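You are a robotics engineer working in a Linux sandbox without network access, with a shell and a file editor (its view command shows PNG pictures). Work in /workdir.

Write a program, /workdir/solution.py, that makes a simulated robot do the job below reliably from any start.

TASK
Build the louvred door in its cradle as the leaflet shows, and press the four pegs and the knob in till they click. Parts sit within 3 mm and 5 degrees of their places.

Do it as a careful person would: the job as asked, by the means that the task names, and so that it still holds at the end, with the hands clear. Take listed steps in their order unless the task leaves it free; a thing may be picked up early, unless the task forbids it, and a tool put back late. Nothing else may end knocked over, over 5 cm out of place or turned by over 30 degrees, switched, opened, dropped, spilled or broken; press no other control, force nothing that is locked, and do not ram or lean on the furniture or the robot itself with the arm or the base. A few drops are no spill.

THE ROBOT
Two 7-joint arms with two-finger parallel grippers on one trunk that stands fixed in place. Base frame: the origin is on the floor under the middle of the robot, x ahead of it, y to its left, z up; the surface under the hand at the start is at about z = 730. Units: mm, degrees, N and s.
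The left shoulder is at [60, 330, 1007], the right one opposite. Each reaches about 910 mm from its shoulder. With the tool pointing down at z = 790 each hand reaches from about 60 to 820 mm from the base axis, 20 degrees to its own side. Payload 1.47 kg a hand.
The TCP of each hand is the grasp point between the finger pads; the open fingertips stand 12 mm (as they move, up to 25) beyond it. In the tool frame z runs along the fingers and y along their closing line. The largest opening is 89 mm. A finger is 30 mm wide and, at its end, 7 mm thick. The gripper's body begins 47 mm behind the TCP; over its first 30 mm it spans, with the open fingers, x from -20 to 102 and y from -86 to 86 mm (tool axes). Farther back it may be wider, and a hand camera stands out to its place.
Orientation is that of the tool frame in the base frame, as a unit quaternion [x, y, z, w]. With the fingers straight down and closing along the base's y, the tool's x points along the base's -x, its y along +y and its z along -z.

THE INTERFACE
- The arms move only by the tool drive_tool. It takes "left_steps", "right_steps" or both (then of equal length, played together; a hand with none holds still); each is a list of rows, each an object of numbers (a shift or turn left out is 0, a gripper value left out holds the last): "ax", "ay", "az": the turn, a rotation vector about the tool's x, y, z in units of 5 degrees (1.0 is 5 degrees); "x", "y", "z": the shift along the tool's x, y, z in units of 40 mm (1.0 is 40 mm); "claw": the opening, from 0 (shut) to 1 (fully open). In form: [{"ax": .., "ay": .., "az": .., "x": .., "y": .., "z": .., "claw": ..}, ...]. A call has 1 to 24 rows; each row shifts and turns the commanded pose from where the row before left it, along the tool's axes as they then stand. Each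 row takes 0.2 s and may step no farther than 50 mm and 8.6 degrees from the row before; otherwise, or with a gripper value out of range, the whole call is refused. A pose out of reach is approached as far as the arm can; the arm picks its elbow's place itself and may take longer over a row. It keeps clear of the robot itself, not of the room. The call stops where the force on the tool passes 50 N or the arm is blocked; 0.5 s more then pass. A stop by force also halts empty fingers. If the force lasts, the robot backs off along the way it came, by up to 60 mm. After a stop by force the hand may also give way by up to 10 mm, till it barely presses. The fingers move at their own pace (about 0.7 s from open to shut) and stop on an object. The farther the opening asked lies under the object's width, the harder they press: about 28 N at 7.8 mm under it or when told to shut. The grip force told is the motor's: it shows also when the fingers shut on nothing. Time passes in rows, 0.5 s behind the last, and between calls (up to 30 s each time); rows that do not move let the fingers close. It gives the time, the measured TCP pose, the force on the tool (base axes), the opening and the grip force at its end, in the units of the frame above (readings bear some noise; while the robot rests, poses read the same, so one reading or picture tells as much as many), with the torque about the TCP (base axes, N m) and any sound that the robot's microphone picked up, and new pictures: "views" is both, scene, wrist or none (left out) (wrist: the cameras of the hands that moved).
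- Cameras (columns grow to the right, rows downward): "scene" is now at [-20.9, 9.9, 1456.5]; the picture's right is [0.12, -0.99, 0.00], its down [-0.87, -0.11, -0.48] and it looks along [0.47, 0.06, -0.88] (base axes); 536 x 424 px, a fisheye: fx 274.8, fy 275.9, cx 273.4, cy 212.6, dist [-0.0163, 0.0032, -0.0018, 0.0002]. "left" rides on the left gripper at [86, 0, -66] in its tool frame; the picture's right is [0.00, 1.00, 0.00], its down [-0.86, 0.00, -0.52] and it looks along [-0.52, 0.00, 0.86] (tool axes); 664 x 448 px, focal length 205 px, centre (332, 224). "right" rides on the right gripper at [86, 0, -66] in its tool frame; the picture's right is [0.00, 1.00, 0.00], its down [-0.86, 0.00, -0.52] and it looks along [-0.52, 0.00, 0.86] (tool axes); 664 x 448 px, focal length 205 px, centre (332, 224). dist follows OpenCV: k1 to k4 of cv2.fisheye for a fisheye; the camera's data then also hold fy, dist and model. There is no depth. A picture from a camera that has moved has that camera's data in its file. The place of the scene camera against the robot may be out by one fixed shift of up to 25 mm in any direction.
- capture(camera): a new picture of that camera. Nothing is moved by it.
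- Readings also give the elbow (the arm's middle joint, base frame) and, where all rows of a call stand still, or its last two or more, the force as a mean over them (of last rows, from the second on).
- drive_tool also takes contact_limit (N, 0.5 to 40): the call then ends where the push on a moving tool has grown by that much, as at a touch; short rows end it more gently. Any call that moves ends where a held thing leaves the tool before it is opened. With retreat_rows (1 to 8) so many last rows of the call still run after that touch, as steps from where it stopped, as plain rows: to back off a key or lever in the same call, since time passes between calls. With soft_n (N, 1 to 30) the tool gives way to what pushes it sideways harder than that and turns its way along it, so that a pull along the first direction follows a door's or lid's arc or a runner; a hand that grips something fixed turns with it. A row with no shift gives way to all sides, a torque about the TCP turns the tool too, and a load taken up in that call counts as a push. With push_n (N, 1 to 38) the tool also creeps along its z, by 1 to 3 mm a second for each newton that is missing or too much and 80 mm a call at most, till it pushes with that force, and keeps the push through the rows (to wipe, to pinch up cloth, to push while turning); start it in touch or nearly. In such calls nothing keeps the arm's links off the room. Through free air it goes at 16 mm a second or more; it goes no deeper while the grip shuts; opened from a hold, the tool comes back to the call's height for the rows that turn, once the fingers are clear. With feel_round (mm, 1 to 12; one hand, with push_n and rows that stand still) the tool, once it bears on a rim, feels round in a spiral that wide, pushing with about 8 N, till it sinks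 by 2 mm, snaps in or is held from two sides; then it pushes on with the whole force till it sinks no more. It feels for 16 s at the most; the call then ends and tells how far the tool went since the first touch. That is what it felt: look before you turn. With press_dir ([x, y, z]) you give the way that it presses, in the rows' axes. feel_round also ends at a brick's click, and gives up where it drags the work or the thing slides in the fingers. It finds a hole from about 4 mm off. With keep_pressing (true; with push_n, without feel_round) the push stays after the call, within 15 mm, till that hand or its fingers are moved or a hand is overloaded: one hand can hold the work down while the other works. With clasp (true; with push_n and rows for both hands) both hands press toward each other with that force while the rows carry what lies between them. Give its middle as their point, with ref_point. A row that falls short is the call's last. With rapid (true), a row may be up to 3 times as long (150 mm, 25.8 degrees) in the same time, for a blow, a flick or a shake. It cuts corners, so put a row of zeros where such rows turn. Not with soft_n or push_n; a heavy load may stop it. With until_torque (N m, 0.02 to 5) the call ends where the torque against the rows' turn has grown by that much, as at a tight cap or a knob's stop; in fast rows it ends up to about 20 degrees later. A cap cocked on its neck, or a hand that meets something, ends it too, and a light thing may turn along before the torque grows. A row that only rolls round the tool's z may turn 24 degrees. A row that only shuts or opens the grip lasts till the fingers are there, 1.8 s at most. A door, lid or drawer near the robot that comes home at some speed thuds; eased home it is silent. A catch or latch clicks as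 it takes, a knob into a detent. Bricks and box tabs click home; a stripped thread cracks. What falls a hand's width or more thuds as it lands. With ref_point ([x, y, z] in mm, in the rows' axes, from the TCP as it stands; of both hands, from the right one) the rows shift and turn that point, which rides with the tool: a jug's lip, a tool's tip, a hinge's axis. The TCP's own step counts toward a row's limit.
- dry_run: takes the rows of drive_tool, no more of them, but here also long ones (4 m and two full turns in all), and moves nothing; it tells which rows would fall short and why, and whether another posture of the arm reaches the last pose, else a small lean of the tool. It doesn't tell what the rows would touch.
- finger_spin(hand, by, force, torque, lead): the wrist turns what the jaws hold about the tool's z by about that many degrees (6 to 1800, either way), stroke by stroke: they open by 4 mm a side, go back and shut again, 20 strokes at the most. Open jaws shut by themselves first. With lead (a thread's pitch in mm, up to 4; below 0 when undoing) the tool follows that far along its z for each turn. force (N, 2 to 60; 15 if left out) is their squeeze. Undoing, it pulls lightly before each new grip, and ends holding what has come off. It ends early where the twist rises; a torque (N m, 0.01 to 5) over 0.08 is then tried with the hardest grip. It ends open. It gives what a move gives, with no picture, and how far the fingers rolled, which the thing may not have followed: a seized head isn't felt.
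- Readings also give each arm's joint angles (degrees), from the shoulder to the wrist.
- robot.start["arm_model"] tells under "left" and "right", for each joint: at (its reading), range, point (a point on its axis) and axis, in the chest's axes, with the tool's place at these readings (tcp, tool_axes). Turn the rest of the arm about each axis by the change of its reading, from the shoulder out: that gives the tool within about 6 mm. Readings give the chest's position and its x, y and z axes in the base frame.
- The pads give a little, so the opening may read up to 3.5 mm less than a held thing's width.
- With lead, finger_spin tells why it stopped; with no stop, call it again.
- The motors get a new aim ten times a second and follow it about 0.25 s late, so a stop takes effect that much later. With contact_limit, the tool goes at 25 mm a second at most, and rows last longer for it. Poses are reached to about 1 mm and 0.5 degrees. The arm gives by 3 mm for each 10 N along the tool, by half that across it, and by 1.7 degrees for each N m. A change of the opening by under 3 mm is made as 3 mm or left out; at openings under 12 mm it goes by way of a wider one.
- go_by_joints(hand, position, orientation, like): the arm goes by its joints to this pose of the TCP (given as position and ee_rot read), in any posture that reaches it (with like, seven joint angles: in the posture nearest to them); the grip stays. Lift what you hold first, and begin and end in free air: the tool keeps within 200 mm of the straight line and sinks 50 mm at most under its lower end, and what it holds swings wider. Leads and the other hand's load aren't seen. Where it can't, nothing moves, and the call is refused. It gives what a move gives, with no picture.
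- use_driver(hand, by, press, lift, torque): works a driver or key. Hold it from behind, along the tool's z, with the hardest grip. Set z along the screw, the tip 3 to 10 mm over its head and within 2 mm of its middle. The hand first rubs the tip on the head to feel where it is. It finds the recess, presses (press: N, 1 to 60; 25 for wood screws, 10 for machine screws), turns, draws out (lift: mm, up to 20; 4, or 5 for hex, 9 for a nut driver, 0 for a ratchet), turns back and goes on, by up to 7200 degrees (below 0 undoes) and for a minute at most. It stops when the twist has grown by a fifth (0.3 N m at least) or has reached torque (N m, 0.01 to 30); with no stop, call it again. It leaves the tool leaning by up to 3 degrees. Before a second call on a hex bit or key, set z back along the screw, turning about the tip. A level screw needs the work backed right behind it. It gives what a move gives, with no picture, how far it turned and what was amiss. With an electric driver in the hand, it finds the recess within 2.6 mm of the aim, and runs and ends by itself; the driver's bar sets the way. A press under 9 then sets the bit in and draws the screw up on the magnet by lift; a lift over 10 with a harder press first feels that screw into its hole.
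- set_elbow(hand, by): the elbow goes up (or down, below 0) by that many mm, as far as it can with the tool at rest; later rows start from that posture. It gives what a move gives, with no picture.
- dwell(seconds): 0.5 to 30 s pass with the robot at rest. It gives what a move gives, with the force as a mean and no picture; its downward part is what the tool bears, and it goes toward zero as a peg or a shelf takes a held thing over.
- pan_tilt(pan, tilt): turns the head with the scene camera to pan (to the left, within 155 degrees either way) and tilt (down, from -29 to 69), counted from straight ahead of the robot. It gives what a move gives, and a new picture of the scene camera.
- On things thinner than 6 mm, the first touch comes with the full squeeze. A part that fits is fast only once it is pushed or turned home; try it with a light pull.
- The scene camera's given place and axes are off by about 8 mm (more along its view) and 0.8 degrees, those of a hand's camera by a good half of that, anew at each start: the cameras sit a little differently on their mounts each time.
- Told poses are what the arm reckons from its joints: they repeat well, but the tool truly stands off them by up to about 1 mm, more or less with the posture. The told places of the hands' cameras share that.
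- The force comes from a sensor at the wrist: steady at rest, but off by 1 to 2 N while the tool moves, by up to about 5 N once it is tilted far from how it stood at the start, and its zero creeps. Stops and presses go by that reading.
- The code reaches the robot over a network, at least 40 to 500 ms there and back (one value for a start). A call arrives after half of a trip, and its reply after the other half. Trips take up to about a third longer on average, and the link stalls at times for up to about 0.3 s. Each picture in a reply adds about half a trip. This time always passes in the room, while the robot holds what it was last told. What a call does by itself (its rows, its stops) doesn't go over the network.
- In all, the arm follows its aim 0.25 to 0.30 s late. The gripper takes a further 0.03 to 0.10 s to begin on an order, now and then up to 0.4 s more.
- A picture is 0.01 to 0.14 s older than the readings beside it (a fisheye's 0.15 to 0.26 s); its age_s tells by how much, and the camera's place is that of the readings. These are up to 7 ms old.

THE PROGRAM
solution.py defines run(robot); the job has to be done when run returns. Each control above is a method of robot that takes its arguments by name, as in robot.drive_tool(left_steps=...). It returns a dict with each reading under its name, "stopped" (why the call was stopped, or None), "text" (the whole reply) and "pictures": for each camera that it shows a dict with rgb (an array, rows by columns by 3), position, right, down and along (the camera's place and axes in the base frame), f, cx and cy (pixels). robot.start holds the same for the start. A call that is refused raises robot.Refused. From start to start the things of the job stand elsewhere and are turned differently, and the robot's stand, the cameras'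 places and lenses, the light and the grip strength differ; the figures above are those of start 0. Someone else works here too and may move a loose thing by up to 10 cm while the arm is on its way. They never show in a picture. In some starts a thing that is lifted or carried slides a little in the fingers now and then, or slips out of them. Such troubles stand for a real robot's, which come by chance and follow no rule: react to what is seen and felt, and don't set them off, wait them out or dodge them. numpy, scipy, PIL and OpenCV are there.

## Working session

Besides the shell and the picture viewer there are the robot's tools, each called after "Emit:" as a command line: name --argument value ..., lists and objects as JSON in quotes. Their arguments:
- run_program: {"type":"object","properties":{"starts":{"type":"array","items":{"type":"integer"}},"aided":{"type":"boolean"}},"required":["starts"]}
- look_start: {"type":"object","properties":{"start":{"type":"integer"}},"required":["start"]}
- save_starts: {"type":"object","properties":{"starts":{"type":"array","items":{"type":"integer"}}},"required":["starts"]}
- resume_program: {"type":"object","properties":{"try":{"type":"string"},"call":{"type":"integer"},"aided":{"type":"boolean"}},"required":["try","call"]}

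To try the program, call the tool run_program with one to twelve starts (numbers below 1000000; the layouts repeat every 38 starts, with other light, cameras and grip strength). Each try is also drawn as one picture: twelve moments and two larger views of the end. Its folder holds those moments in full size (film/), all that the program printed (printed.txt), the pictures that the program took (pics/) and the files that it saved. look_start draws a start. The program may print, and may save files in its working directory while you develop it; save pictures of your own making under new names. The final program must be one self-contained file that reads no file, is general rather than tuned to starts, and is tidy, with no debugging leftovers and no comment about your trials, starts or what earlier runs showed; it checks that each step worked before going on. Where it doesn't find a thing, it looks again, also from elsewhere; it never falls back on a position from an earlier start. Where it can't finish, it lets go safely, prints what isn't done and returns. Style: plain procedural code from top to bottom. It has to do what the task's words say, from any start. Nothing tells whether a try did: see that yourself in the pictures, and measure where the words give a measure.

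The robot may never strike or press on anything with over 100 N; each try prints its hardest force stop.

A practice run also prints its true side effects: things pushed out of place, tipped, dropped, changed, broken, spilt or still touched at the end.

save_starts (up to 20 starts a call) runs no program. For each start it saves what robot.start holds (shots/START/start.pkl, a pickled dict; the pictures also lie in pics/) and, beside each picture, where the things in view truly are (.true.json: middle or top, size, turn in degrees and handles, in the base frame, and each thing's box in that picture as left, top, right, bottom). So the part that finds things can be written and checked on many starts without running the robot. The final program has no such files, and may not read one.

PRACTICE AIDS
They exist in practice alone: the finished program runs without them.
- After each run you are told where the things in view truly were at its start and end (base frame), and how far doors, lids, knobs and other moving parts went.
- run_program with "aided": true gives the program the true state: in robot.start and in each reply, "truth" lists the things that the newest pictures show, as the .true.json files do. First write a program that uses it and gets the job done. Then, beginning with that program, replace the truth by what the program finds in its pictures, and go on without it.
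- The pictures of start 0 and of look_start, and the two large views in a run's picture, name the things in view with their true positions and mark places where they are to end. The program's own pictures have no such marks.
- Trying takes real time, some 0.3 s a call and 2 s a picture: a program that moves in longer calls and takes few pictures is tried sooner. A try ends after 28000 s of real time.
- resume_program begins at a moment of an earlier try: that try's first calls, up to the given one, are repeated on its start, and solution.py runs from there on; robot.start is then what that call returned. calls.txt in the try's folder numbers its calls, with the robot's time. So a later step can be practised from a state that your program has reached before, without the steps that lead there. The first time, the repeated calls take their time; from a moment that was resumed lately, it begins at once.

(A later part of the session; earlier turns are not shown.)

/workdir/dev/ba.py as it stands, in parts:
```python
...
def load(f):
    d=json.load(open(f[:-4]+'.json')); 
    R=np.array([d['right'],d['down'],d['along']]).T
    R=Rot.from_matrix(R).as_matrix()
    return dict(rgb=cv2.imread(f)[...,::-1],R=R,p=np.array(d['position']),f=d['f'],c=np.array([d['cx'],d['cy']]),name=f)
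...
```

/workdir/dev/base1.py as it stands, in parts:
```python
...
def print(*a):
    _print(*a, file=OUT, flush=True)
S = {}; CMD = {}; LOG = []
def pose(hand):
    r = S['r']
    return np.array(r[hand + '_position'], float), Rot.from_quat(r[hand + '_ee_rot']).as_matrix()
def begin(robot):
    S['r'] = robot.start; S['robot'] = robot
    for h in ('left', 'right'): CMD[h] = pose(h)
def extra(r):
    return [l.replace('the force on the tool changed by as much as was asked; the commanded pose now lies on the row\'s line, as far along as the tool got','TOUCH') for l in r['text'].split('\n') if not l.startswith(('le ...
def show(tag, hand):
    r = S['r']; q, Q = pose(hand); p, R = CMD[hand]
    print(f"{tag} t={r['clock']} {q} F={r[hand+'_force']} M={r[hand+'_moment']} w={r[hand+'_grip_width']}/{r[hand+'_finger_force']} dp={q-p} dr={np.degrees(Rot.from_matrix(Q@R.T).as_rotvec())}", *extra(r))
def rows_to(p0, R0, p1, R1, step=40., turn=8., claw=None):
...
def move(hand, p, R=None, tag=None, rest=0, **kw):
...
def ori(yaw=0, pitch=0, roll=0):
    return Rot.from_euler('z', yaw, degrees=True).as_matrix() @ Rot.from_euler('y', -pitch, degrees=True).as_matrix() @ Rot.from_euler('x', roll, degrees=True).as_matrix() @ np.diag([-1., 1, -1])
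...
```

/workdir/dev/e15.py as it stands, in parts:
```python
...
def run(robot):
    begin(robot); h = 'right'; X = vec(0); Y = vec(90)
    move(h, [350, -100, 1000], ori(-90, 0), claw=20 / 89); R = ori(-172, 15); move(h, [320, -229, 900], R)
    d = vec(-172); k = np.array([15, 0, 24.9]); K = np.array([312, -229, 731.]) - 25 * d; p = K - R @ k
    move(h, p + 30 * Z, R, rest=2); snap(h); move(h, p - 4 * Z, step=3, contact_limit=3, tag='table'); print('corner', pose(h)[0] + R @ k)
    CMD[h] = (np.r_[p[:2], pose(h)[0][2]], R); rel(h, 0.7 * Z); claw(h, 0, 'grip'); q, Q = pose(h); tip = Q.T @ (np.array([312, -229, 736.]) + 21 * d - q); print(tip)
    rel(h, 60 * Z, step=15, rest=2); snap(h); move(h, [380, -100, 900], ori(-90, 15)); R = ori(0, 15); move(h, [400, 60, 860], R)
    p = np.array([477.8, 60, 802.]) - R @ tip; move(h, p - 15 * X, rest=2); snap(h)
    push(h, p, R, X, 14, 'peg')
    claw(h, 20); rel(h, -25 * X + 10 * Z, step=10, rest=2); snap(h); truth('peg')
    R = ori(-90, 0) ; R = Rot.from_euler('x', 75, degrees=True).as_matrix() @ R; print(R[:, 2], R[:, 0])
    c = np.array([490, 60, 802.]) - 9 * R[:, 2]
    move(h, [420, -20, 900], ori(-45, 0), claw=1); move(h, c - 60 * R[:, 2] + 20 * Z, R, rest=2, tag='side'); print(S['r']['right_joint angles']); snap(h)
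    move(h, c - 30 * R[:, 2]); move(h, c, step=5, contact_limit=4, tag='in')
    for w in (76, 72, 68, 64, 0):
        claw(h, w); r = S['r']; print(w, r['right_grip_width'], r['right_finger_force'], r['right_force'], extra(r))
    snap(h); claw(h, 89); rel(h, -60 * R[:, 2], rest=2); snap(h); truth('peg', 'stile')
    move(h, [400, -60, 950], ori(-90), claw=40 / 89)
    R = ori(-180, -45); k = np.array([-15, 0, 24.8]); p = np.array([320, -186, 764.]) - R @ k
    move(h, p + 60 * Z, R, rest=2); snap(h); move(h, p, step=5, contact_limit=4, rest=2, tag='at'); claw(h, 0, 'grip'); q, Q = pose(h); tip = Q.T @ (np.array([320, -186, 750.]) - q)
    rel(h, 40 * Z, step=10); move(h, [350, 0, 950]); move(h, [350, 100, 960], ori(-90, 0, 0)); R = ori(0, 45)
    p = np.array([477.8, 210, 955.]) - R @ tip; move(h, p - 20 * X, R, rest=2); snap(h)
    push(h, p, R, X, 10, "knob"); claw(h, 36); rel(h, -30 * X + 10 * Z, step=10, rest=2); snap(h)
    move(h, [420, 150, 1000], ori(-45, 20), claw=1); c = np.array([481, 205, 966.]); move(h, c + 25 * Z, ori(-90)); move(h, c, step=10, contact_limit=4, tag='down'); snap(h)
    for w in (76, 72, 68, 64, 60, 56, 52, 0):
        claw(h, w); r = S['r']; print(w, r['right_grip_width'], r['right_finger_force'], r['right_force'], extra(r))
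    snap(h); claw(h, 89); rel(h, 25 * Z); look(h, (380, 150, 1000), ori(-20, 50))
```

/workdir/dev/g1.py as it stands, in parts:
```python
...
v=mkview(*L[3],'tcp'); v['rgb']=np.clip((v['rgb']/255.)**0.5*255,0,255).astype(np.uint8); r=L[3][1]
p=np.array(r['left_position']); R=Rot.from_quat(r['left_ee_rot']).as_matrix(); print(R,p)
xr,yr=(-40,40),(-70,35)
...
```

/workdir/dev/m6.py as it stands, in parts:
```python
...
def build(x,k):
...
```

```bash
cd /workdir; python - <<'E'
import pickle,cv2,numpy as np
ims=[]
for s in (0,1,6,7,15,17,18,19,23,30,33,35):
    L=pickle.load(open(f'runs/009_start{s}/log.pkl','rb'))
    im=L[9][2]['rgb'][::-1,::-1,::-1][120:448,40:594].copy(); cv2.putText(im,str(s),(5,20),0,0.7,(0,255,255),2); ims.append(im)
cv2.imwrite('viz/a.png',np.vstack([np.hstack(ims[i:i+3]) for i in range(0,12,3)]))
E
```

```text
(no output)
```

View /workdir/viz/a.png

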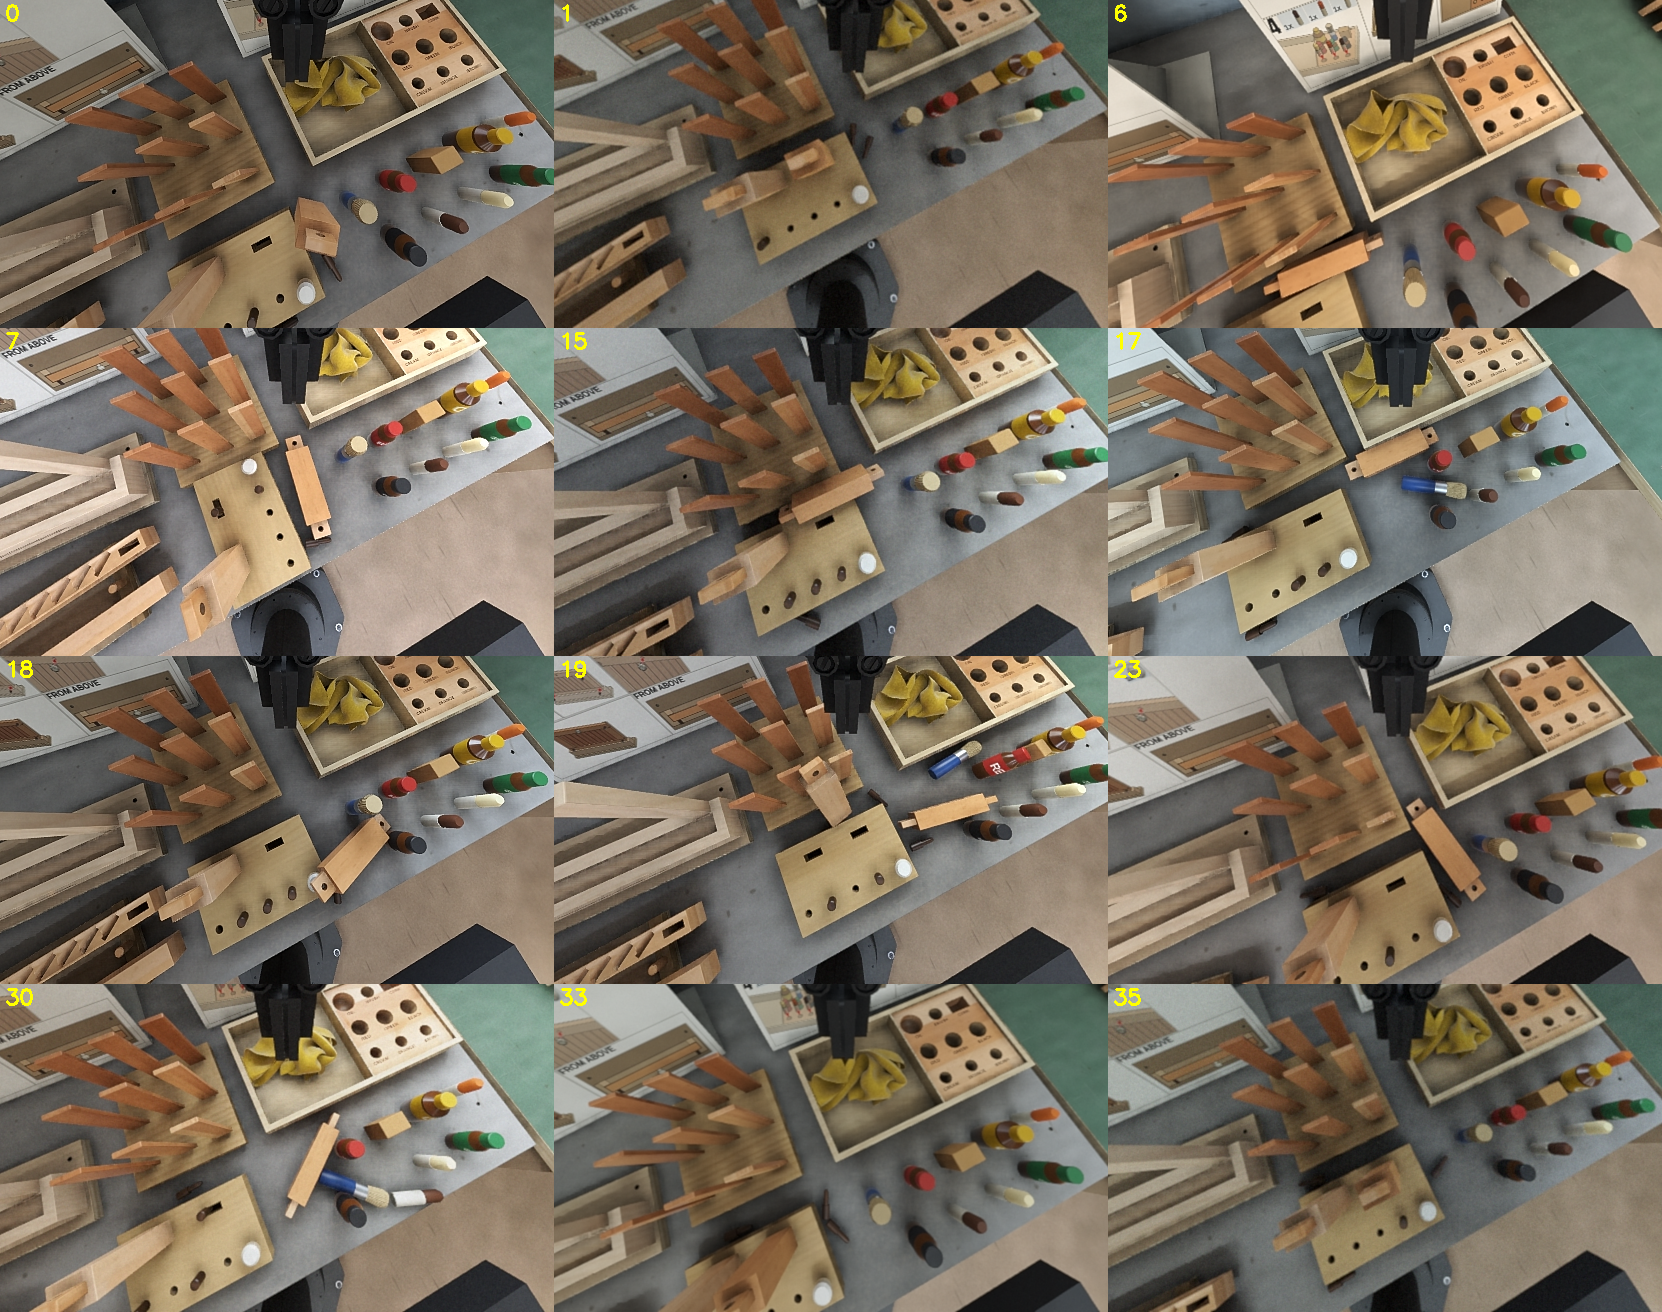

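```bash
mkdir -p /workdir/src; cd /workdir; cat > dev/kin0.py <<'E'
def turn(v):
    return Rot.from_rotvec(v, degrees=True).as_matrix()
def frame(R=np.eye(3), p=(0, 0, 0)):
    R, p = np.asarray(R, float), np.asarray(p, float)
    T = np.zeros(np.broadcast_shapes(R.shape[:-2], p.shape[:-1]) + (4, 4))
    T[..., :3, :3], T[..., :3, 3], T[..., 3, 3] = R, p, 1
    return T
ARM = {}
def load_arms(start):
    for hand, m in start['arm_model'].items():
        if hand not in ('left', 'right'): continue
        chest = frame(np.array(start['chest axes']).T, start['chest position'])
        axis = np.array(m['axis']) @ chest[:3, :3].T
        ARM[hand] = dict(at=np.array(m['at']), axis=axis / np.linalg.norm(axis, axis=1)[:, None], point=np.array(m['point']) @ chest[:3, :3].T + chest[:3, 3],
            tool=chest @ frame(Rot.from_matrix(np.array(m['tool_axes']).T).as_matrix(), m['tcp']), low=np.array(m['range'])[:, 0], high=np.array(m['range'])[:, 1])
def fk(hand, q):
    a = ARM[hand]; T = frame(p=np.zeros((len(q), 3))); axes, points = [], []
    for j in range(7):
        axes.append(T[:, :3, :3] @ a['axis'][j]); points.append(T[:, :3, :3] @ a['point'][j] + T[:, :3, 3])
        R = turn((q[:, j] - a['at'][j])[:, None] * a['axis'][j])
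        T = T @ frame(R, a['point'][j] - R @ a['point'][j])
    return T @ a['tool'], np.stack(axes, 1), np.stack(points, 1)
def ik(hand, goal, q, n=40):
    a = ARM[hand]; q = q.copy()
    for i in range(n):
        T, ax, pt = fk(hand, q)
        e = np.c_[(goal[:, :3, 3] - T[:, :3, 3]) / 300, Rot.from_matrix(goal[:, :3, :3] @ T[:, :3, :3].transpose(0, 2, 1)).as_rotvec()]
        J = np.concatenate([np.cross(ax, T[:, None, :3, 3] - pt) / 300, ax], 2)
        d = (J @ np.linalg.solve(J.transpose(0, 2, 1) @ J + 1e-3 * np.eye(6), e[..., None]))[..., 0]
        d = np.degrees(d); d *= np.minimum(1, 25 / np.abs(d).max(1).clip(1e-9))[:, None]
        q = np.clip(q + d, a['low'] + 5, a['high'] - 5)
    return q, np.linalg.norm(e, axis=1)
E
cat > dev/e16.py <<'E'
def gj(h, q, tag=''):
    q = np.array(q, float); T = fk(h, q[None])[0][0]; t0 = S['r']['clock']; w0 = time.time(); q0 = np.array(S['r'][h + '_joint angles'])
    try:
        r = S['r'] = S['robot'].go_by_joints(hand=h, position=T[:3, 3].tolist(), orientation=Rot.from_matrix(T[:3, :3]).as_quat().tolist(), like=q.tolist())
    except S['robot'].Refused as e:
        print(tag, 'REFUSED', e); return
    CMD[h] = (T[:3, 3], T[:3, :3]); p, R = pose(h); qq = np.array(r[h + '_joint angles'])
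    print(tag, f"dt={r['clock']-t0:.1f} real={time.time()-w0:.1f} maxdq={abs(q-q0).max():.0f} dq={qq-q} dp={p-T[:3,3]} fkerr={fk(h,qq[None])[0][0,:3,3]-p}", *extra(r))
def run(robot):
    begin(robot); load_arms(robot.start)
    def sol(h, p, R, seed=None):
        q, e = ik(h, frame(R, p)[None], np.array(S['r'][h + '_joint angles'] if seed is None else seed, float)[None]); print('ik', q[0], e); return q[0]
    gj('right', sol('right', [330, -430, 1100], ori(-60)), 'park')
    gj('left', sol('left', [400, 200, 1100], ori(0)), 'a')
    gj('left', sol('left', [410, 200, 1100], ori(0)), 'small')
    gj('left', sol('left', [410, 200, 1100], ori(0), [60, -10, -45, 110, -10, 80, -150]), 'swivel')
    print('cart'); move('left', [440, 200, 1100], tag='x'); print(S['r']['left_joint angles'])
    move('left', [440, 300, 1100], tag='y'); print(S['r']['left_joint angles'])
    gj('left', sol('left', [450, 400, 1100], ori(0, 45), [0, 0, 0, 100, 0, 50, 160]), 'wrap')
    gj('left', sol('left', [420, 100, 1100], ori(180, -45), [30, 0, 0, 100, 0, 50, 0]), 'b')
    gj('left', sol('left', [350, 250, 820], ori(90), [10, 0, 0, 60, 0, 60, -90]), 'low')
    gj('left', sol('left', [680, 100, 1020], ori(90), [20, 40, 0, 140, 0, 90, -60]), 'far')
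    q = sol('left', [400, 330, 1020], ori(170), [0, 0, 0, 100, 0, 90, 0])
    q0 = np.array(S['r']['left_joint angles']); Ts = fk('left', q0 + np.linspace(0, 1, 13)[1:, None] * (q - q0))[0]
    rows = []; p0, R0 = CMD['left']
    for T in Ts: rows += rows_to(p0, R0, T[:3, 3], T[:3, :3], step=1e3, turn=1e3); p0, R0 = T[:3, 3], T[:3, :3]
    w0 = time.time(); d = robot.dry_run(left_steps=rows); print({k: v for k, v in d.items() if k != 'pictures'}, time.time() - w0)
    d = robot.dry_run(left_steps=[dict(x=0, y=8), dict(y=8)]); print({k: v for k, v in d.items() if k != 'pictures'})
    for T in Ts[[3, 7, 11]]: move('left', T[:3, 3], T[:3, :3])
    print(np.array(S['r']['left_joint angles']) - q)
    gj('left', sol('left', [330, 430, 1100], ori(60)), 'park')
    gj('right', [19.8, 15, -6.1, 124.8, 97.7, 73, -151.7], 'side')
    move('right', CMD['right'][0] + [0, 30, 0], tag='c'); print(S['r']['right_joint angles'])
    gj('right', sol('right', [330, -430, 1100], ori(-60), [0, 0, 0, 100, 0, 90, -90]), 'park')
E
cat dev/base1.py dev/kin0.py dev/e16.py > solution.py
```

```text
(no output)
```

Emit:
run_program --starts '[0]' --aided true

```text
start 0: the program ran to its end; ended at 46 s after 19 calls; force stops 0; side effects: none; picture: runs/020_start0/film.png
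truly, at the start (base frame, mm): hinge stile middle [377.0, 256.0, 763.0], turned -80.0 degrees; knob stile middle [310.0, 244.0, 763.0], turned -80.0 degrees; tenoned rail middle [390.0, -70.0, 820.0], turned -90.0 degrees; tenoned rail middle [401.0, -232.0, 814.0], turned -127.0 degrees; louvre slat middle [482.0, -51.0, 808.0], turned -87.0 degrees; louvre slat middle [485.0, -111.0, 808.0], turned -87.0 degrees; louvre slat middle [488.0, -171.0, 808.0], turned -87.0 degrees; louvre slat middle [552.0, -48.0, 808.0], turned -87.0 degrees; louvre slat middle [555.0, -108.0, 808.0], turned -87.0 degrees; louvre slat middle [558.0, -168.0, 808.0], turned -87.0 degrees; louvre slat middle [622.0, -45.0, 808.0], turned -87.0 degrees; louvre slat middle [625.0, -105.0, 808.0], turned -87.0 degrees; louvre slat middle [628.0, -165.0, 808.0], turned -87.0 degrees; walnut peg middle [276.0, -133.0, 736.0], turned -87.0 degrees; walnut peg middle [279.0, -60.0, 736.0], turned -83.0 degrees; walnut peg middle [320.0, -110.0, 759.0], turned 90.0 degrees
truly, at the end (base frame, mm): hinge stile middle [377.0, 256.0, 763.0], turned -80.0 degrees; knob stile middle [310.0, 244.0, 763.0], turned -80.0 degrees; tenoned rail middle [390.0, -70.0, 820.0], turned -90.0 degrees; tenoned rail middle [401.0, -232.0, 814.0], turned -127.0 degrees; louvre slat middle [482.0, -51.0, 808.0], turned -87.0 degrees; louvre slat middle [485.0, -111.0, 808.0], turned -87.0 degrees; louvre slat middle [488.0, -171.0, 808.0], turned -87.0 degrees; louvre slat middle [552.0, -48.0, 808.0], turned -87.0 degrees; louvre slat middle [555.0, -108.0, 808.0], turned -87.0 degrees; louvre slat middle [558.0, -168.0, 808.0], turned -87.0 degrees; louvre slat middle [622.0, -45.0, 808.0], turned -87.0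 degrees; louvre slat middle [625.0, -105.0, 808.0], turned -87.0 degrees; louvre slat middle [628.0, -165.0, 808.0], turned -87.0 degrees; walnut peg middle [276.0, -133.0, 736.0], turned -87.0 degrees; walnut peg middle [279.0, -60.0, 736.0], turned -83.0 degrees; walnut peg middle [320.0, -110.0, 759.0], turned 90.0 degrees
```

```bash
cd /workdir; cat runs/020_start0/out.txt | cut -c1-700
```

```text
ik [  34.48  -47.73  -32.51  125.65  -23.61   96.6  -111.58] [0.]
park dt=2.2 real=3.7 maxdq=27 dq=[-0.78  0.53  0.31 -0.05  0.61 -0.3  -0.42] dp=[0.7 0.8 0.3] fkerr=[-0.15  0.03 -0.15]
ik [  38.69  -22.49  -13.92  116.47   -5.29   85.43 -153.8 ] [0.]
a dt=2.0 real=3.6 maxdq=14 dq=[-0.49  0.09  0.52 -0.07  0.09 -0.03 -0.1 ] dp=[ 0.3 -0.8  0.2] fkerr=[-0.14  0.09  0.25]
ik [  38.11  -20.65  -14.16  114.98   -4.96   85.11 -154.77] [0.]
small dt=1.8 real=2.8 maxdq=2 dq=[-0.01 -0.15  0.06  0.12 -0.04  0.09  0.07] dp=[-0.6  0.1  0.3] fkerr=[-0.41  0.16 -0.33]
ik [  66.13  -25.71  -35.1   114.56  -14.46   87.04 -145.47] [0.]
swivel dt=1.5 real=3.9 maxdq=28 dq=[-1.73  0.31  1.3   0.24  0.46 -0.24 -0.43] dp=[-0.1  0.   0. ] fkerr=[-0.39  0.42 -0.26]
cart
x t=8.5 [ 440.1  199.7 1100.3] F=[0.4, -0.3, 0.4] M=[0.04, 0.06, 0.01] w=88.8/0.2 dp=[ 0.1 -0.3  0.3] dr=[ 0.   -0.11  0.11]
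[65.0, -19.4, -37.7, 110.0, -11.8, 85.6, -150.1]
y t=10.7 [ 439.8  299.8 1100.1] F=[0.0, -0.3, 0.1] M=[0.04, 0.0, 0.0] w=88.8/0.0 dp=[-0.2 -0.2  0.1] dr=[ 0.   -0.23  0.11]
[59.0, -27.2, -41.4, 113.3, -17.7, 87.7, -158.3]
ik [ -5.58 -47.66  -6.6  153.45   7.25  29.98 163.15] [0.]
wrap dt=7.2 real=13.8 maxdq=321 dq=[-0.32 -0.04  0.2   0.05  0.85  0.02 -0.85] dp=[ 0.4 -0.3  0.4] fkerr=[-0.65  0.41 -0.45]
ik [ 22.71 -36.28  16.99 142.53 -27.42  39.39  55.99] [0.]
b dt=3.8 real=8.2 maxdq=106 dq=[ 1.49  0.28 -1.29 -0.13 -1.18  0.61  0.91] dp=[0.4 0.7 0. ] fkerr=[-0.36  0.31 -0.34]
ik [ 11.3  -16.97   4.56 161.83   2.32  35.11 -76.25] [0.]
low dt=3.6 real=6.6 maxdq=133 dq=[ 1.2  -0.03 -1.46 -0.03 -0.62  0.19  0.45] dp=[-0.1  0.3  0.5] fkerr=[-0.16  0.29 -0.29]
ik [ 19.63  46.08   1.84  41.08  -1.33  92.85 -69.18] [0.]
far dt=3.3 real=7.8 maxdq=121 dq=[-1.43 -0.18  3.06  0.42 -1.87 -0.15  0.38] dp=[ 0.2  0.6 -0.2] fkerr=[-0.38  0.03  0.04]
ik [  0.62 -26.93  -0.48 133.79  -0.22  73.15  -9.76] [0.]
{'stopped': None, 'text': 'every row is in reach', 'every row is in reach': '', 'truth': [{'name': 'hinge stile', 'centre': [377.0, 256.0, 763.0], 'size': [340.0, 34.0, 28.0], 'yaw': -80.0, 'tilt': 90, 'foot_top_z': [746.0, 780.0]}, {'name': 'knob stile', 'centre': [310.0, 244.0, 763.0], 'size': [340.0, 34.0, 28.0], 'yaw': -80.0, 'tilt': 90, 'foot_top_z': [746.0, 780.0]}, {'name': 'tenoned rail', 'centre': [390.0, -70.0, 820.0], 'size': [40.0, 28.0, 168.0], 'yaw': -90.0, 'tilt': 0, 'foot_top_z': [736.0, 904.0]}, {'name': 'tenoned rail', 'centre': [401.0, -232.0, 814.0], 'size': [40.0, 28.0, 168.0], 'yaw': -127.0, 'tilt': 0, 'foot_top_z': [730.0, 898.0]}, {'name': 'louvre slat', 'centre': [48
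{'stopped': None, 'text': 'every row is in reach', 'every row is in reach': '', 'truth': [{'name': 'hinge stile', 'centre': [377.0, 256.0, 763.0], 'size': [340.0, 34.0, 28.0], 'yaw': -80.0, 'tilt': 90, 'foot_top_z': [746.0, 780.0]}, {'name': 'knob stile', 'centre': [310.0, 244.0, 763.0], 'size': [340.0, 34.0, 28.0], 'yaw': -80.0, 'tilt': 90, 'foot_top_z': [746.0, 780.0]}, {'name': 'tenoned rail', 'centre': [390.0, -70.0, 820.0], 'size': [40.0, 28.0, 168.0], 'yaw': -90.0, 'tilt': 0, 'foot_top_z': [736.0, 904.0]}, {'name': 'tenoned rail', 'centre': [401.0, -232.0, 814.0], 'size': [40.0, 28.0, 168.0], 'yaw': -127.0, 'tilt': 0, 'foot_top_z': [730.0, 898.0]}, {'name': 'louvre slat', 'centre': [48
[ 7.78 -0.37 -6.52  0.11 -3.18  0.15  3.06]
ik [  28.52  -45.12  -29.75  125.97  -20.65   94.78 -115.26] [0.]
park dt=3.1 real=5.6 maxdq=109 dq=[ 0.48 -0.28 -0.25  0.03 -0.35  0.02  0.16] dp=[0.5 0.3 0.3] fkerr=[-0.26  0.22 -0.24]
side dt=4.1 real=8.8 maxdq=121 dq=[0.  0.  0.  0.1 0.2 0.1 0.1] dp=[ 0.6  -0.61  0.24] fkerr=[-0.81  0.71 -0.15]
c t=42.2 [515.4  30.5 967.4] F=[-0.3, 2.2, 1.5] M=[-0.27, 0.01, -0.05] w=88.8/0.1 dp=[-0.7  -0.01 -0.26] dr=[ 0.21  0.25 -0.03]
[22.0, 16.2, -4.1, 123.1, 100.7, 70.0, -151.5]
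ik [  -4.39  -37.25  -10.55  127.07   -6.36   89.71 -132.76] [0.]
park dt=3.2 real=6.8 maxdq=107 dq=[-0.91  0.05  0.55  0.13  0.36 -0.11 -0.54] dp=[-0.4 -0.4 -0.5] fkerr=[ 0.16  0.3  -0.08]
```

```bash
cd /workdir
cat > src/10_head.py <<'E'
"""Builds the louvred door in its cradle: hinge stile, rails, slats, knob stile, four pegs, knob.

The hand cameras find every part by fitting edge models to their pictures. Grasps and arm paths are
searched against a box model of the bench, and each part is looked at again once it is let go.
Lengths are mm, angles degrees, poses 4 x 4 matrices in the base frame.
"""
import itertools

import cv2
import numpy as np
from scipy.optimize import least_squares
from scipy.spatial.transform import Rotation

HANDS = ('left', 'right')
TABLE = 730.0
BENCH = np.array([[150., -600, 722], [800, 620, 985]])     # the space in which parts are looked for
X, Y, Z = np.eye(3)

THINGS = {}     # name -> kind, pose and, where it is seated, its host
CLUTTER = []    # points on things that are no part of the job
MOUNT = {}      # hand -> camera pose in the tool frame
ARM = {}        # hand -> kinematic model
STATE = {}      # the robot, its last readings and the poses last commanded


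# ---------------------------------------------------------------- geometry

def turn(vector):
    return Rotation.from_rotvec(vector, degrees=True).as_matrix()


def frame(R=np.eye(3), p=(0, 0, 0)):
    R, p = np.asarray(R, float), np.asarray(p, float)
    T = np.zeros(np.broadcast_shapes(R.shape[:-2], p.shape[:-1]) + (4, 4))
    T[..., :3, :3], T[..., :3, 3], T[..., 3, 3] = R, p, 1
    return T


def shift(vector):
    return frame(p=vector)


def spin(vector):
    return frame(turn(vector))


def twist(six):
    return frame(turn(six[3:]), six[:3])


def inverse(T):
    R = np.swapaxes(T[..., :3, :3], -1, -2)
    return frame(R, -(R @ T[..., :3, 3:])[..., 0])


def apply(T, points):
    return points @ np.swapaxes(T[..., :3, :3], -1, -2) + T[..., None, :3, 3]


def norm(v):
    return np.linalg.norm(v, axis=-1)


def unit(v):
    return v / np.maximum(norm(v), 1e-9)[..., None]


def angle_between(A, B):
    trace = np.sum(A[..., :3, :3] * B[..., :3, :3], axis=(-1, -2))
    return np.degrees(np.arccos(np.clip((trace - 1) / 2, -1, 1)))


def heading(T):
    return np.degrees(np.arctan2(T[..., 1, 0], T[..., 0, 0]))


def pointing(yaw, pitch=0):
    """A tool that points down, turned by yaw and with its fingers swung forward by pitch."""
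    return turn(yaw * Z) @ turn((180 - pitch) * Y)
E
cat > src/20_models.py <<'E'


# ---------------------------------------------------------------- the parts
# An edge is (start, end, normal of one face, normal of the other); a box is (low corner, high corner).

def centred(x, y, z0, z1):
    return (-x / 2, -y / 2, z0), (x / 2, y / 2, z1)


def box_edges(box):
    box, edges = np.array(box, float), []
    for k, side_i, side_j in itertools.product(range(3), (0, 1), (0, 1)):
        i, j = (k + 1) % 3, (k + 2) % 3
        ends = box.copy()
        ends[:, i], ends[:, j] = box[side_i, i], box[side_j, j]
        edges.append([*ends, np.eye(3)[i] * (2 * side_i - 1), np.eye(3)[j] * (2 * side_j - 1)])
    return edges


def outline(corners, normal):
    return [[corners[i - 1], corners[i], normal, normal] for i in range(len(corners))]


def slot_rim(T, width, length):
    corners = np.array([[1, 1, 0], [1, -1, 0], [-1, -1, 0], [-1, 1, 0]]) * (width / 2, length / 2, 0)
    return outline(apply(T, corners), T[:3, 2])


def round_rim(centre, normal, radius):
    spokes = turn(np.arange(16)[:, None] * 22.5 * normal) @ np.roll(normal, 1)
    return outline(centre + 1.01 * radius * spokes, normal)


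def barrel_edges(radius, z0, z1):
    spokes = turn(np.arange(16)[:, None] * 22.5 * Z) @ X
    return [[radius * s + z0 * Z, radius * s + z1 * Z, turn(11.25 * Z) @ s, turn(-11.25 * Z) @ s] for s in spokes]


def shape(boxes, edges, flips=(), step=3.0, is_round=False):
    """Samples the edges and lists the turns that leave the shape as it is."""
    edges = np.array(edges, float)
    length = norm(edges[:, 1] - edges[:, 0])
    counts = np.maximum(1, length // step).astype(int)
    index = np.repeat(np.arange(len(edges)), counts)
    along = np.concatenate([(np.arange(c) + 0.8) / (c + 0.6) for c in counts])[:, None]
    start, end, face1, face2 = edges[index].transpose(1, 0, 2)
    bend = np.sum(face1 * face2, axis=1)
    boxes = np.array(boxes, float)
    return dict(boxes=boxes, edges=edges, points=start + along * (end - start), tangent=unit(end - start),
                faces=np.stack([face1, face2], 1), smooth=(bend > 0.8) & (bend < 0.99), round=is_round,
                cores=boxes * (0.65, 0.65, 1) if is_round else boxes,
                flips=np.array([np.eye(4)] + [spin(180 * axis) for axis in flips]))


def stile_shape(side):
    """A stile with its slots on top (side 1) or underneath (side -1), and its holes toward -x."""
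    box = centred(28, 340, -17, 17)
    edges = box_edges(box)
    for y, slant, width, length in [(y, SLANT, 6, 30) for y in SLAT_Y] + [(y, 0, 10.4, 28.4) for y in RAIL_Y]:
        edges += slot_rim(frame(turn(slant * Z), (0, y, 17 * side)) @ spin(90 * (1 - side) * Y), width, length)
    for y in RAIL_Y:
        edges += round_rim(np.array([-14, y, 5 * side]), -X, 4.2)
    if side < 0:
        edges += round_rim(np.array([-14, 0, KNOB_Z]), -X, 4.7)
    return shape([box], edges)


def rail_shape():
    boxes = [centred(28, 40, -60, 60), centred(10, 28, 60, 84), centred(10, 28, -84, -60)]
    edges = sum(map(box_edges, boxes), [])
    for side, z in itertools.product((-1, 1), (-72, 72)):
        edges += round_rim(np.array([5 * side, 0, z]), side * X, 4.2)
    return shape(boxes, edges, flips=(X, Y, Z), step=2.5)


def turned_shape(*steps):
    """A round part from steps of (radius, z0, z1), tip first."""
    edges = []
    for radius, z0, z1 in steps:
        edges += barrel_edges(radius, z0, z1) + round_rim(z0 * Z, -Z, radius) + round_rim(z1 * Z, Z, radius)
    return shape([centred(2 * r, 2 * r, z0, z1) for r, z0, z1 in steps], edges, step=1.5, is_round=True)


def cradle_shape():
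    base, trough = ((-45, -189, 0), (84, 189, 18)), ((-30, -185, 18), (34, 185, 61))
    posts = [((15, y - 12, 61), (34, y + 12, 229)) for y in (-158, 158)]
    walls = [((-30, -185, 18), (34, 185, 50)), ((-30, -185, 50), (-14.5, 185, 61)), ((14.5, -185, 50), (34, 185, 61)),
             ((-15, -185, 50), (15, -170.5, 61)), ((-15, 170.5, 50), (15, 185, 61))]
    edges = sum(map(box_edges, [base, trough] + posts), []) + slot_rim(shift(61 * Z), 29, 341)
    return shape([base] + walls + posts, edges)


def slat_block_shape():
    box = centred(200, 176, 0, 23.5)
    return shape([box], box_edges(box), flips=(Z,))


def rail_block_shape():
    box = centred(120, 190, 0, 30)
    edges = box_edges(box)
    for y in (-40, 40):
        edges += slot_rim(shift((35, y, 30)), 11, 29)
    for y in (-38, 0, 38, 76):
        edges += round_rim(np.array([-35, y, 30]), Z, 4.5)
    return shape([box], edges)


SLANT = 35
SLAT_Y = 28 * np.arange(-4, 5)
RAIL_Y = (-150, 150)
KNOB_Z = 4
SHAPES = {
    'cradle': cradle_shape(), 'slat block': slat_block_shape(), 'rail block': rail_block_shape(),
    'hinge stile': stile_shape(1), 'knob stile': stile_shape(-1), 'rail': rail_shape(),
    'slat': shape([centred(6, 30, -72.5, 72.5)], box_edges(centred(6, 30, -72.5, 72.5)), flips=(X, Y, Z), step=2.5),
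    'peg': turned_shape((4, -21, 1), (6, 1, 21)),
    'knob': turned_shape((4.5, -16.5, -6.5), (7, -6.5, 0.5), (12, 0.5, 16.5)),
}


def gripper_boxes(width):
    """The hand in the tool frame at this opening: pads first, then ribs, knuckles, body and camera."""
    half, tip = width / 2, fingertip(width)
    finger = [((-15.5, half, tip - 40), (15.5, half + 7, tip)),
              ((-8, half, tip - 30), (8, half + 13.5, tip - 6.5)),
              ((-10, half, tip - 42), (10, half + 19, tip - 30)),
              ((-17, half, tip - 55), (17, half + 25, tip - 40)),
              ((-19, min(half, 12), -75), (19, max(half + 36, 55), tip - 55))]
    boxes = []
    for (x0, y0, z0), (x1, y1, z1) in finger:
        boxes += [((x0, y0, z0), (x1, y1, z1)), ((x0, -y1, z0), (x1, -y0, z1))]
    return np.array(boxes + [centred(44, 112, -77, -47), centred(62, 112, -110, -77), centred(78, 112, -150, -110),
                             centred(92, 104, -215, -150), ((76, -17, -98), (108, 17, -60)),
                             ((30, -12, -150), (98, 12, -92))], float)


def fingertip(width):
    return np.sqrt(55 ** 2 - (width / 2 - 9) ** 2) - 29.9


def solids(T, boxes):
    """The boxes at the poses T, as frames at their middles and half sizes."""
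    frames = T[..., None, :, :] @ shift(boxes.mean(axis=1))
    return frames, (boxes[:, 1] - boxes[:, 0]) / 2


def solids_of(things, key='boxes'):
    parts = [solids(t['pose'], SHAPES[t['kind']][key]) for t in things] + [(np.zeros((0, 4, 4)), np.zeros((0, 3)))]
    return np.concatenate([p[0] for p in parts]), np.concatenate([p[1] for p in parts])
E
cat > src/30_vision.py <<'E'


# ---------------------------------------------------------------- pictures and edge fitting

CAMERA = frame(np.array([Y, turn(-121.07 * Y) @ Z, turn(-31.07 * Y) @ Z]).T, (86.5, 0, -66))


def make_view(hand, picture, readings):
    axes = Rotation.from_matrix(np.array([picture['right'], picture['down'], picture['along']]).T).as_matrix()
    rgb = picture['rgb']
    view = dict(hand=hand, tool=frame(axes @ CAMERA[:3, :3].T, readings[hand + '_position']), rgb=rgb,
                image=cv2.GaussianBlur(rgb.astype(np.float32), (0, 0), 0.6), f=picture['f'],
                centre=np.array([picture['cx'], picture['cy']]) - 0.5, width=readings[hand + '_grip_width'])
    mask_hand(view)
    return view


def mask_hand(view):
    """Marks the pixels that are free of the hand itself and of the picture's border."""
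    rows, columns = view['rgb'].shape[:2]
    grid = np.stack(np.meshgrid(np.arange(0.5, columns, 2), np.arange(0.5, rows, 2)), -1)
    mount = MOUNT[view['hand']]
    far = mount[:3, 3] + 400 * rays(view, grid.reshape(-1, 2)) @ view['tool'][:3, :3]
    frames, half = solids(np.eye(4), gripper_boxes(view['width'])[:-3])
    covered = blocked(mount[:3, 3], far, frames, half + 1.2).reshape(grid.shape[:2])
    view['free'] = np.zeros((rows, columns), bool)
    view['free'][4:-4, 4:-4] = ~covered.repeat(2, 0).repeat(2, 1)[4:rows - 4, 4:columns - 4]


def camera(view):
    return view['tool'] @ MOUNT[view['hand']]


def rays(view, pixels):
    flat = (pixels - view['centre']) / view['f']
    return unit(np.concatenate([flat, np.ones_like(flat[..., :1])], -1)) @ camera(view)[:3, :3].T


def project(view, points):
    C = camera(view)
    local = (points - C[:3, 3]) @ C[:3, :3]
    return local[..., :2] / np.maximum(local[..., 2:], 1e-3) * view['f'] + view['centre']


def pixel_index(view, pixels):
    rows, columns = view['free'].shape
    return (np.clip(pixels[..., 1] + 0.5, 0, rows - 1).astype(int),
            np.clip(pixels[..., 0] + 0.5, 0, columns - 1).astype(int))


def blocked(eye, points, frames, half):
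    """Whether one of the boxes lies between the eye and each point."""
    out = np.zeros(len(points), bool)
    sight = points - eye
    length = norm(sight)
    for T, size in zip(frames, half):
        middle = T[:3, 3] - eye
        near = np.flatnonzero((middle @ middle - (sight @ middle / length) ** 2 < size @ size) & ~out)
        origin, way = -middle @ T[:3, :3], sight[near] @ T[:3, :3] + 1e-9
        first, second = (-size - origin) / way, (size - origin) / way
        enter, leave = np.minimum(first, second).max(1), np.maximum(first, second).min(1)
        out[near] = (enter < leave) & (enter < 1) & (leave > 0)
    return out


def facing(model, eye, chosen=slice(None)):
    """Which edge samples of a shape show from an eye that is given in the shape's own frame."""
    toward = unit(eye[..., None, :] - model['points'][chosen])
    one, other = (np.sum(toward * model['faces'][chosen, k], -1) for k in (0, 1))
    return np.where(model['smooth'][chosen], one * other < 0, np.maximum(one, other) > 0.1)


def visible(view, things):
    """For each thing, the edge samples that this view can show."""
    eye = camera(view)[:3, 3]
    chosen, points = [], []
    for thing in things:
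        model = SHAPES[thing['kind']]
        world = apply(thing['pose'], model['points'])
        shown = facing(model, apply(inverse(thing['pose']), eye[None])[0])
        shown &= view['free'][pixel_index(view, project(view, world))]
        chosen.append(np.flatnonzero(shown))
        points.append(world[shown])
    frames, half = solids_of({id(t): t for t in [*THINGS.values(), *things]}.values(), 'cores')
    hidden = np.split(blocked(eye, np.concatenate(points), frames, half - 0.6), np.cumsum([len(c) for c in chosen]))
    return [c[~h] for c, h in zip(chosen, hidden)]


def match_edges(view, thing, chosen, reach):
    """Looks across each sample for the picture's edge: points, normals, offsets (px) and weights."""
    model = SHAPES[thing['kind']]
    points = apply(thing['pose'], model['points'][chosen])
    pixels = project(view, points)
    along = unit(project(view, points + 0.1 * model['tangent'][chosen] @ thing['pose'][:3, :3].T) - pixels)
    across = along[:, ::-1] * (-1, 1)
    steps = np.arange(-reach - 1, reach + 1.01, 0.5)
    lines = []
    for side in (-1, 0, 1):
        at = (pixels[:, None] + steps[:, None] * across[:, None] + side * along[:, None]).astype(np.float32)
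        lines.append(cv2.remap(view['image'], at[..., 0], at[..., 1], cv2.INTER_CUBIC, borderMode=cv2.BORDER_REPLICATE))
    profile = sum(lines) / 3
    slope, askew = norm(profile[:, 2:] - profile[:, :-2]), norm(lines[2] - lines[0])[:, 2:-2] / 2
    middle = slope[:, 1:-1]
    peak = (middle >= slope[:, 2:]) & (middle > slope[:, :-2]) & (askew < 0.6 * middle)
    merit = peak * np.sqrt(middle) * np.exp(-(steps[2:-2] / reach) ** 2)
    row, best = np.arange(len(points)), merit.argmax(1) + 1
    before, top, after = slope[row, best - 1], slope[row, best], slope[row, best + 1]
    offset = steps[best + 1] + 0.25 * np.clip((before - after) / np.minimum(before - 2 * top + after, -1e-6), -1, 1)
    contrast = top / (25 + profile[row, best + 1].mean(1))
    return points, across, offset, np.clip((contrast - 0.025) / 0.075, 0, 1) * (merit.max(1) > 0)


def freedom(things, shifts, turns, pivot=None):
    """Lets things move as one in a fit, by about so many mm and degrees along and about the pivot's axes."""
    pivot = shift(things[0]['pose'][:3, 3]) if pivot is None else pivot
    return things, pivot, np.r_[np.ones(3) * shifts, np.ones(3) * turns]


def fit(views, freedoms, reaches=(4, 3, 2, 1.5), calibrate=False):
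    """Moves things, and with calibrate the cameras too, till their edges lie on those in the pictures."""
    things = list({id(t): t for group, _, _ in freedoms for t in group}.values())
    spread = [s for _, _, s in freedoms]
    if calibrate:
        spread += [np.repeat((4, 0.4), 3)] * 2 + [np.repeat((0.3, 0.05), 3)] * len(views)
    spread = np.concatenate(spread)
    total = np.zeros(len(spread))
    for stage, reach in enumerate(reaches):
        if stage % 2 == 0:
            seen = [visible(view, things) for view in views]
        blocks = []
        for v, view in enumerate(views):
            C = camera(view)
            for thing, chosen in zip(things, seen[v]):
                if len(chosen) < 3:
                    continue
                points, across, offset, weight = match_edges(view, thing, chosen, reach)
                local = (points - C[:3, 3]) @ C[:3, :3]
                pull = np.c_[across, -np.sum(across * local[:, :2], 1) / local[:, 2]] * view['f'] / local[:, 2:]
                pull = pull @ C[:3, :3].T
                movers = [(k, pivot, 1) for k, (group, pivot, _) in enumerate(freedoms) if any(t is thing for t in group)]
                if calibrate:
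                    movers += [(len(freedoms) + HANDS.index(view['hand']), C, -1), (len(freedoms) + 2 + v, C, -1)]
                jacobian = np.hstack([sign * np.c_[pull @ P[:3, :3], np.radians(np.cross(points - P[:3, 3], pull)) @ P[:3, :3]]
                                      for _, P, sign in movers])
                columns = np.concatenate([6 * k + np.arange(6) for k, _, _ in movers])
                blocks.append((columns, jacobian, offset, weight))
        step = np.zeros(len(spread))
        for scale in (0.6, 0.3, 0.2, 0.2):
            normal, right = np.diag(spread ** -2.0), -total / spread ** 2
            for columns, jacobian, offset, weight in blocks:
                robust = weight / (1 + ((offset - jacobian @ step[columns]) / (scale * reach)) ** 2)
                normal[np.ix_(columns, columns)] += jacobian.T @ (robust[:, None] * jacobian)
                right[columns] += jacobian.T @ (robust * offset)
            step = np.linalg.solve(normal, right)
        total += step
        moves = [twist(six) for six in step.reshape(-1, 6)]
        for (group, pivot, _), move in zip(freedoms, moves):
            for thing in group:
                thing['pose'] = pivot @ move @ inverse(pivot) @ thing['pose']
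        if calibrate:
            for hand, move in zip(HANDS, moves[len(freedoms):]):
                MOUNT[hand] = MOUNT[hand] @ move
            for view, move in zip(views, moves[len(freedoms) + 2:]):
                view['tool'] = camera(view) @ move @ inverse(MOUNT[view['hand']])


def support(views, thing):
    """The share of a thing's edges in view that the pictures bear out, and the number of samples in view."""
    hits = count = 0
    for view in views:
        chosen = visible(view, [thing])[0]
        if len(chosen):
            _, _, offset, weight = match_edges(view, thing, chosen, 1.5)
            hits += np.sum(np.sqrt(weight) * np.exp(-(offset / 0.9) ** 4))
            count += len(chosen)
    return hits / (count + 5), count


def calibrate_roughly(hand, views):
    """Corrects a camera's mount from the points that its pictures have in common."""
    sift = cv2.SIFT_create(1200, contrastThreshold=0.02)
    features = [sift.detectAndCompute(cv2.cvtColor(v['rgb'], cv2.COLOR_RGB2GRAY), v['free'].astype(np.uint8))
                for v in views]
    pairs = []
    for i, j in itertools.combinations(range(len(views)), 2):
        found = cv2.BFMatcher().knnMatch(features[i][1], features[j][1], k=2)
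        good = [m for m, other in found if m.distance < 0.75 * other.distance]
        if good:
            pairs.append((views[i], np.array([features[i][0][m.queryIdx].pt for m in good]) - 0.25,
                          views[j], np.array([features[j][0][m.trainIdx].pt for m in good]) - 0.25))

    def misfit(six):
        MOUNT[hand] = CAMERA @ twist(six)
        out = [six / np.repeat((8, 0.8), 3)]
        for one, pixels, other, twins in pairs:
            base = unit(camera(other)[:3, 3] - camera(one)[:3, 3])
            a, b = np.cross(base, rays(one, pixels)), np.cross(base, rays(other, twins))
            out.append(one['f'] * (np.cross(a, b) @ base) / np.hypot(norm(a), norm(b)))
        return np.concatenate(out)

    six = np.zeros(6)
    for scale in (2, 0.4):
        six = least_squares(misfit, six, loss='cauchy', f_scale=scale).x
    MOUNT[hand] = CAMERA @ twist(six)
    for view in views:
        mask_hand(view)
E
cat > dev/lib.py <<'E'
# loads the source parts into this namespace, for offline work
import glob, pickle, time, sys, os
for _f in sorted(glob.glob('/workdir/src/*.py')): exec(compile(open(_f).read(), _f, 'exec'))
np.set_printoptions(precision=2, suppress=True, linewidth=200)
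def six(T): return np.r_[T[:3, 3], Rotation.from_matrix(T[:3, :3]).as_rotvec(degrees=True)]
def old_views(path):
    for h in HANDS: MOUNT[h] = CAMERA.copy()
    L = pickle.load(open(path, 'rb'))
    return [make_view(h, p, r) for h, r, p in L], L
def draw(view, things=None, sc=2, col=(0, 255, 0), mask=True, gain=1):
    things = list(THINGS.values()) if things is None else things
    rgb = (255 * (view['rgb'] / 255) ** (1 / gain)).astype(np.uint8)
    im = cv2.resize(rgb[..., ::-1], None, fx=sc, fy=sc, interpolation=cv2.INTER_CUBIC)
    if mask:
        m = cv2.resize(view['free'].astype(np.uint8), None, fx=sc, fy=sc, interpolation=cv2.INTER_NEAREST)
        im[cv2.morphologyEx(m, cv2.MORPH_GRADIENT, np.ones((2, 2), np.uint8)) > 0] = (255, 0, 255)
    if things:
        for t, c in zip(things, visible(view, things)):
            for q in project(view, apply(t['pose'], SHAPES[t['kind']]['points'][c])):
                x, y = np.round((q + 0.5) * sc - 0.5).astype(int); im[y:y + 1 + (sc > 2), x:x + 1 + (sc > 2)] = col
    return im
def sheet(ims, nc, path='viz/a.png', rot=True):
    ims = [np.ascontiguousarray(i[::-1, ::-1]) if rot else i for i in ims]
    h = max(i.shape[0] for i in ims); w = max(i.shape[1] for i in ims)
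    ims = [cv2.copyMakeBorder(i, 0, h - i.shape[0], 0, w - i.shape[1], cv2.BORDER_CONSTANT) for i in ims]
    while len(ims) % nc: ims.append(np.zeros_like(ims[0]))
    cv2.imwrite(path, np.vstack([np.hstack(ims[i:i + nc]) for i in range(0, len(ims), nc)]))
STARTS = (0, 1, 6, 7, 15, 17, 18, 19, 23, 30, 33, 35)
E
cat > dev/t1.py <<'E'
exec(open('dev/lib.py').read())
print(CAMERA)
for s in STARTS[:5]:
    t0=time.time(); views,L=old_views(f'runs/009_start{s}/log.pkl'); t1=time.time()
    for h in HANDS: calibrate_roughly(h,[v for v in views if v['hand']==h])
    print(s,[np.r_[MOUNT[h][:3,3]-CAMERA[:3,3],six(inverse(CAMERA)@MOUNT[h])[3:]] for h in HANDS],round(t1-t0,1),round(time.time()-t1,1))
sheet([draw(views[k],sc=1) for k in (0,7)],2)
E
python dev/t1.py
```

```text
[[  0.    -0.86  -0.52  86.5 ]
 [  1.     0.     0.     0.  ]
 [  0.    -0.52   0.86 -66.  ]
 [  0.     0.     0.     1.  ]]
0 [array([-4.65,  3.41, -0.95, -0.31, -0.11, -0.44]), array([-3.68,  0.64, -1.94,  0.15,  0.55,  0.06])] 0.2 1.2
1 [array([-0.62,  2.25, -0.11,  0.07,  0.26, -0.68]), array([ 1.61,  3.94,  0.61,  0.19, -0.03, -0.  ])] 0.2 1.1
6 [array([ 1.07,  1.22, -0.44, -0.54,  0.22,  0.13]), array([ 5.5 ,  1.37,  2.85,  0.31, -0.23, -0.04])] 0.1 1.1
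7 [array([ 5.42, -4.32,  2.37,  0.15,  0.04,  0.14]), array([ 0.25,  0.62, -0.01,  0.12,  0.06,  0.27])] 0.1 1.1
15 [array([ 0.95,  7.55,  0.28, -0.17,  0.13, -0.1 ]), array([-0.78, -3.29, -0.38, -0.11, -0.18, -0.  ])] 0.1 1.1
```

View /workdir/viz/a.png

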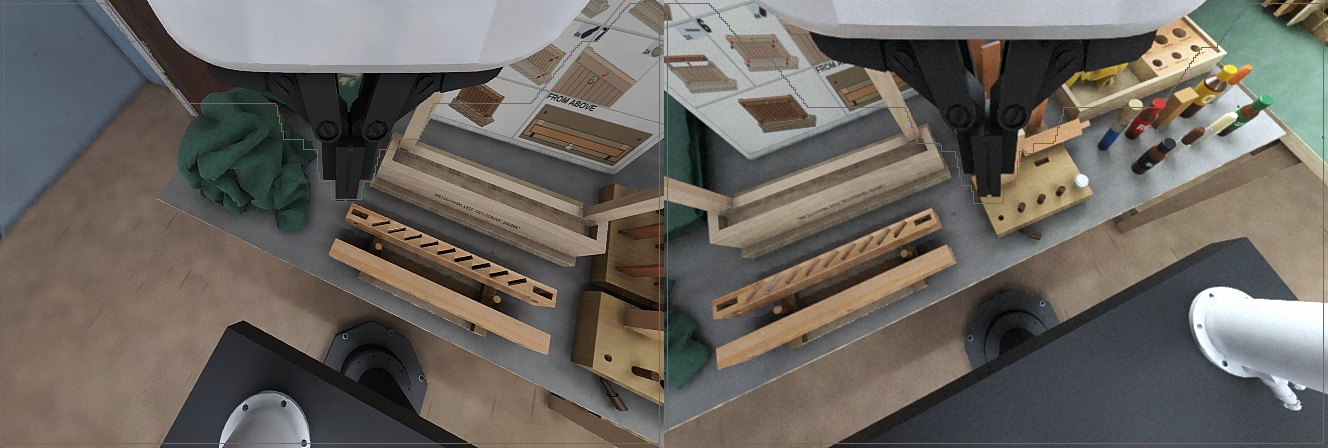

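```bash
cd /workdir; cat > dev/t2.py <<'E'
exec(open('dev/lib.py').read())
ims=[]
def g(im): return cv2.resize((255*(im[...,::-1]/255)**0.55).astype(np.uint8),None,fx=4,fy=4,interpolation=cv2.INTER_CUBIC)
for s,h,k in ((0,'left',4),(7,'right',9)):
    L=pickle.load(open(f'runs/009_start{s}/log.pkl','rb')); st=pickle.load(open(f'shots/{s}/start.pkl','rb'))
    ims.append(g(np.hstack([L[k][2]['rgb'][235:385,272:392],st['pictures'][h]['rgb'][235:385,182:482]])))
sheet(ims,1)
E
python dev/t2.py
```

```text
(no output)
```

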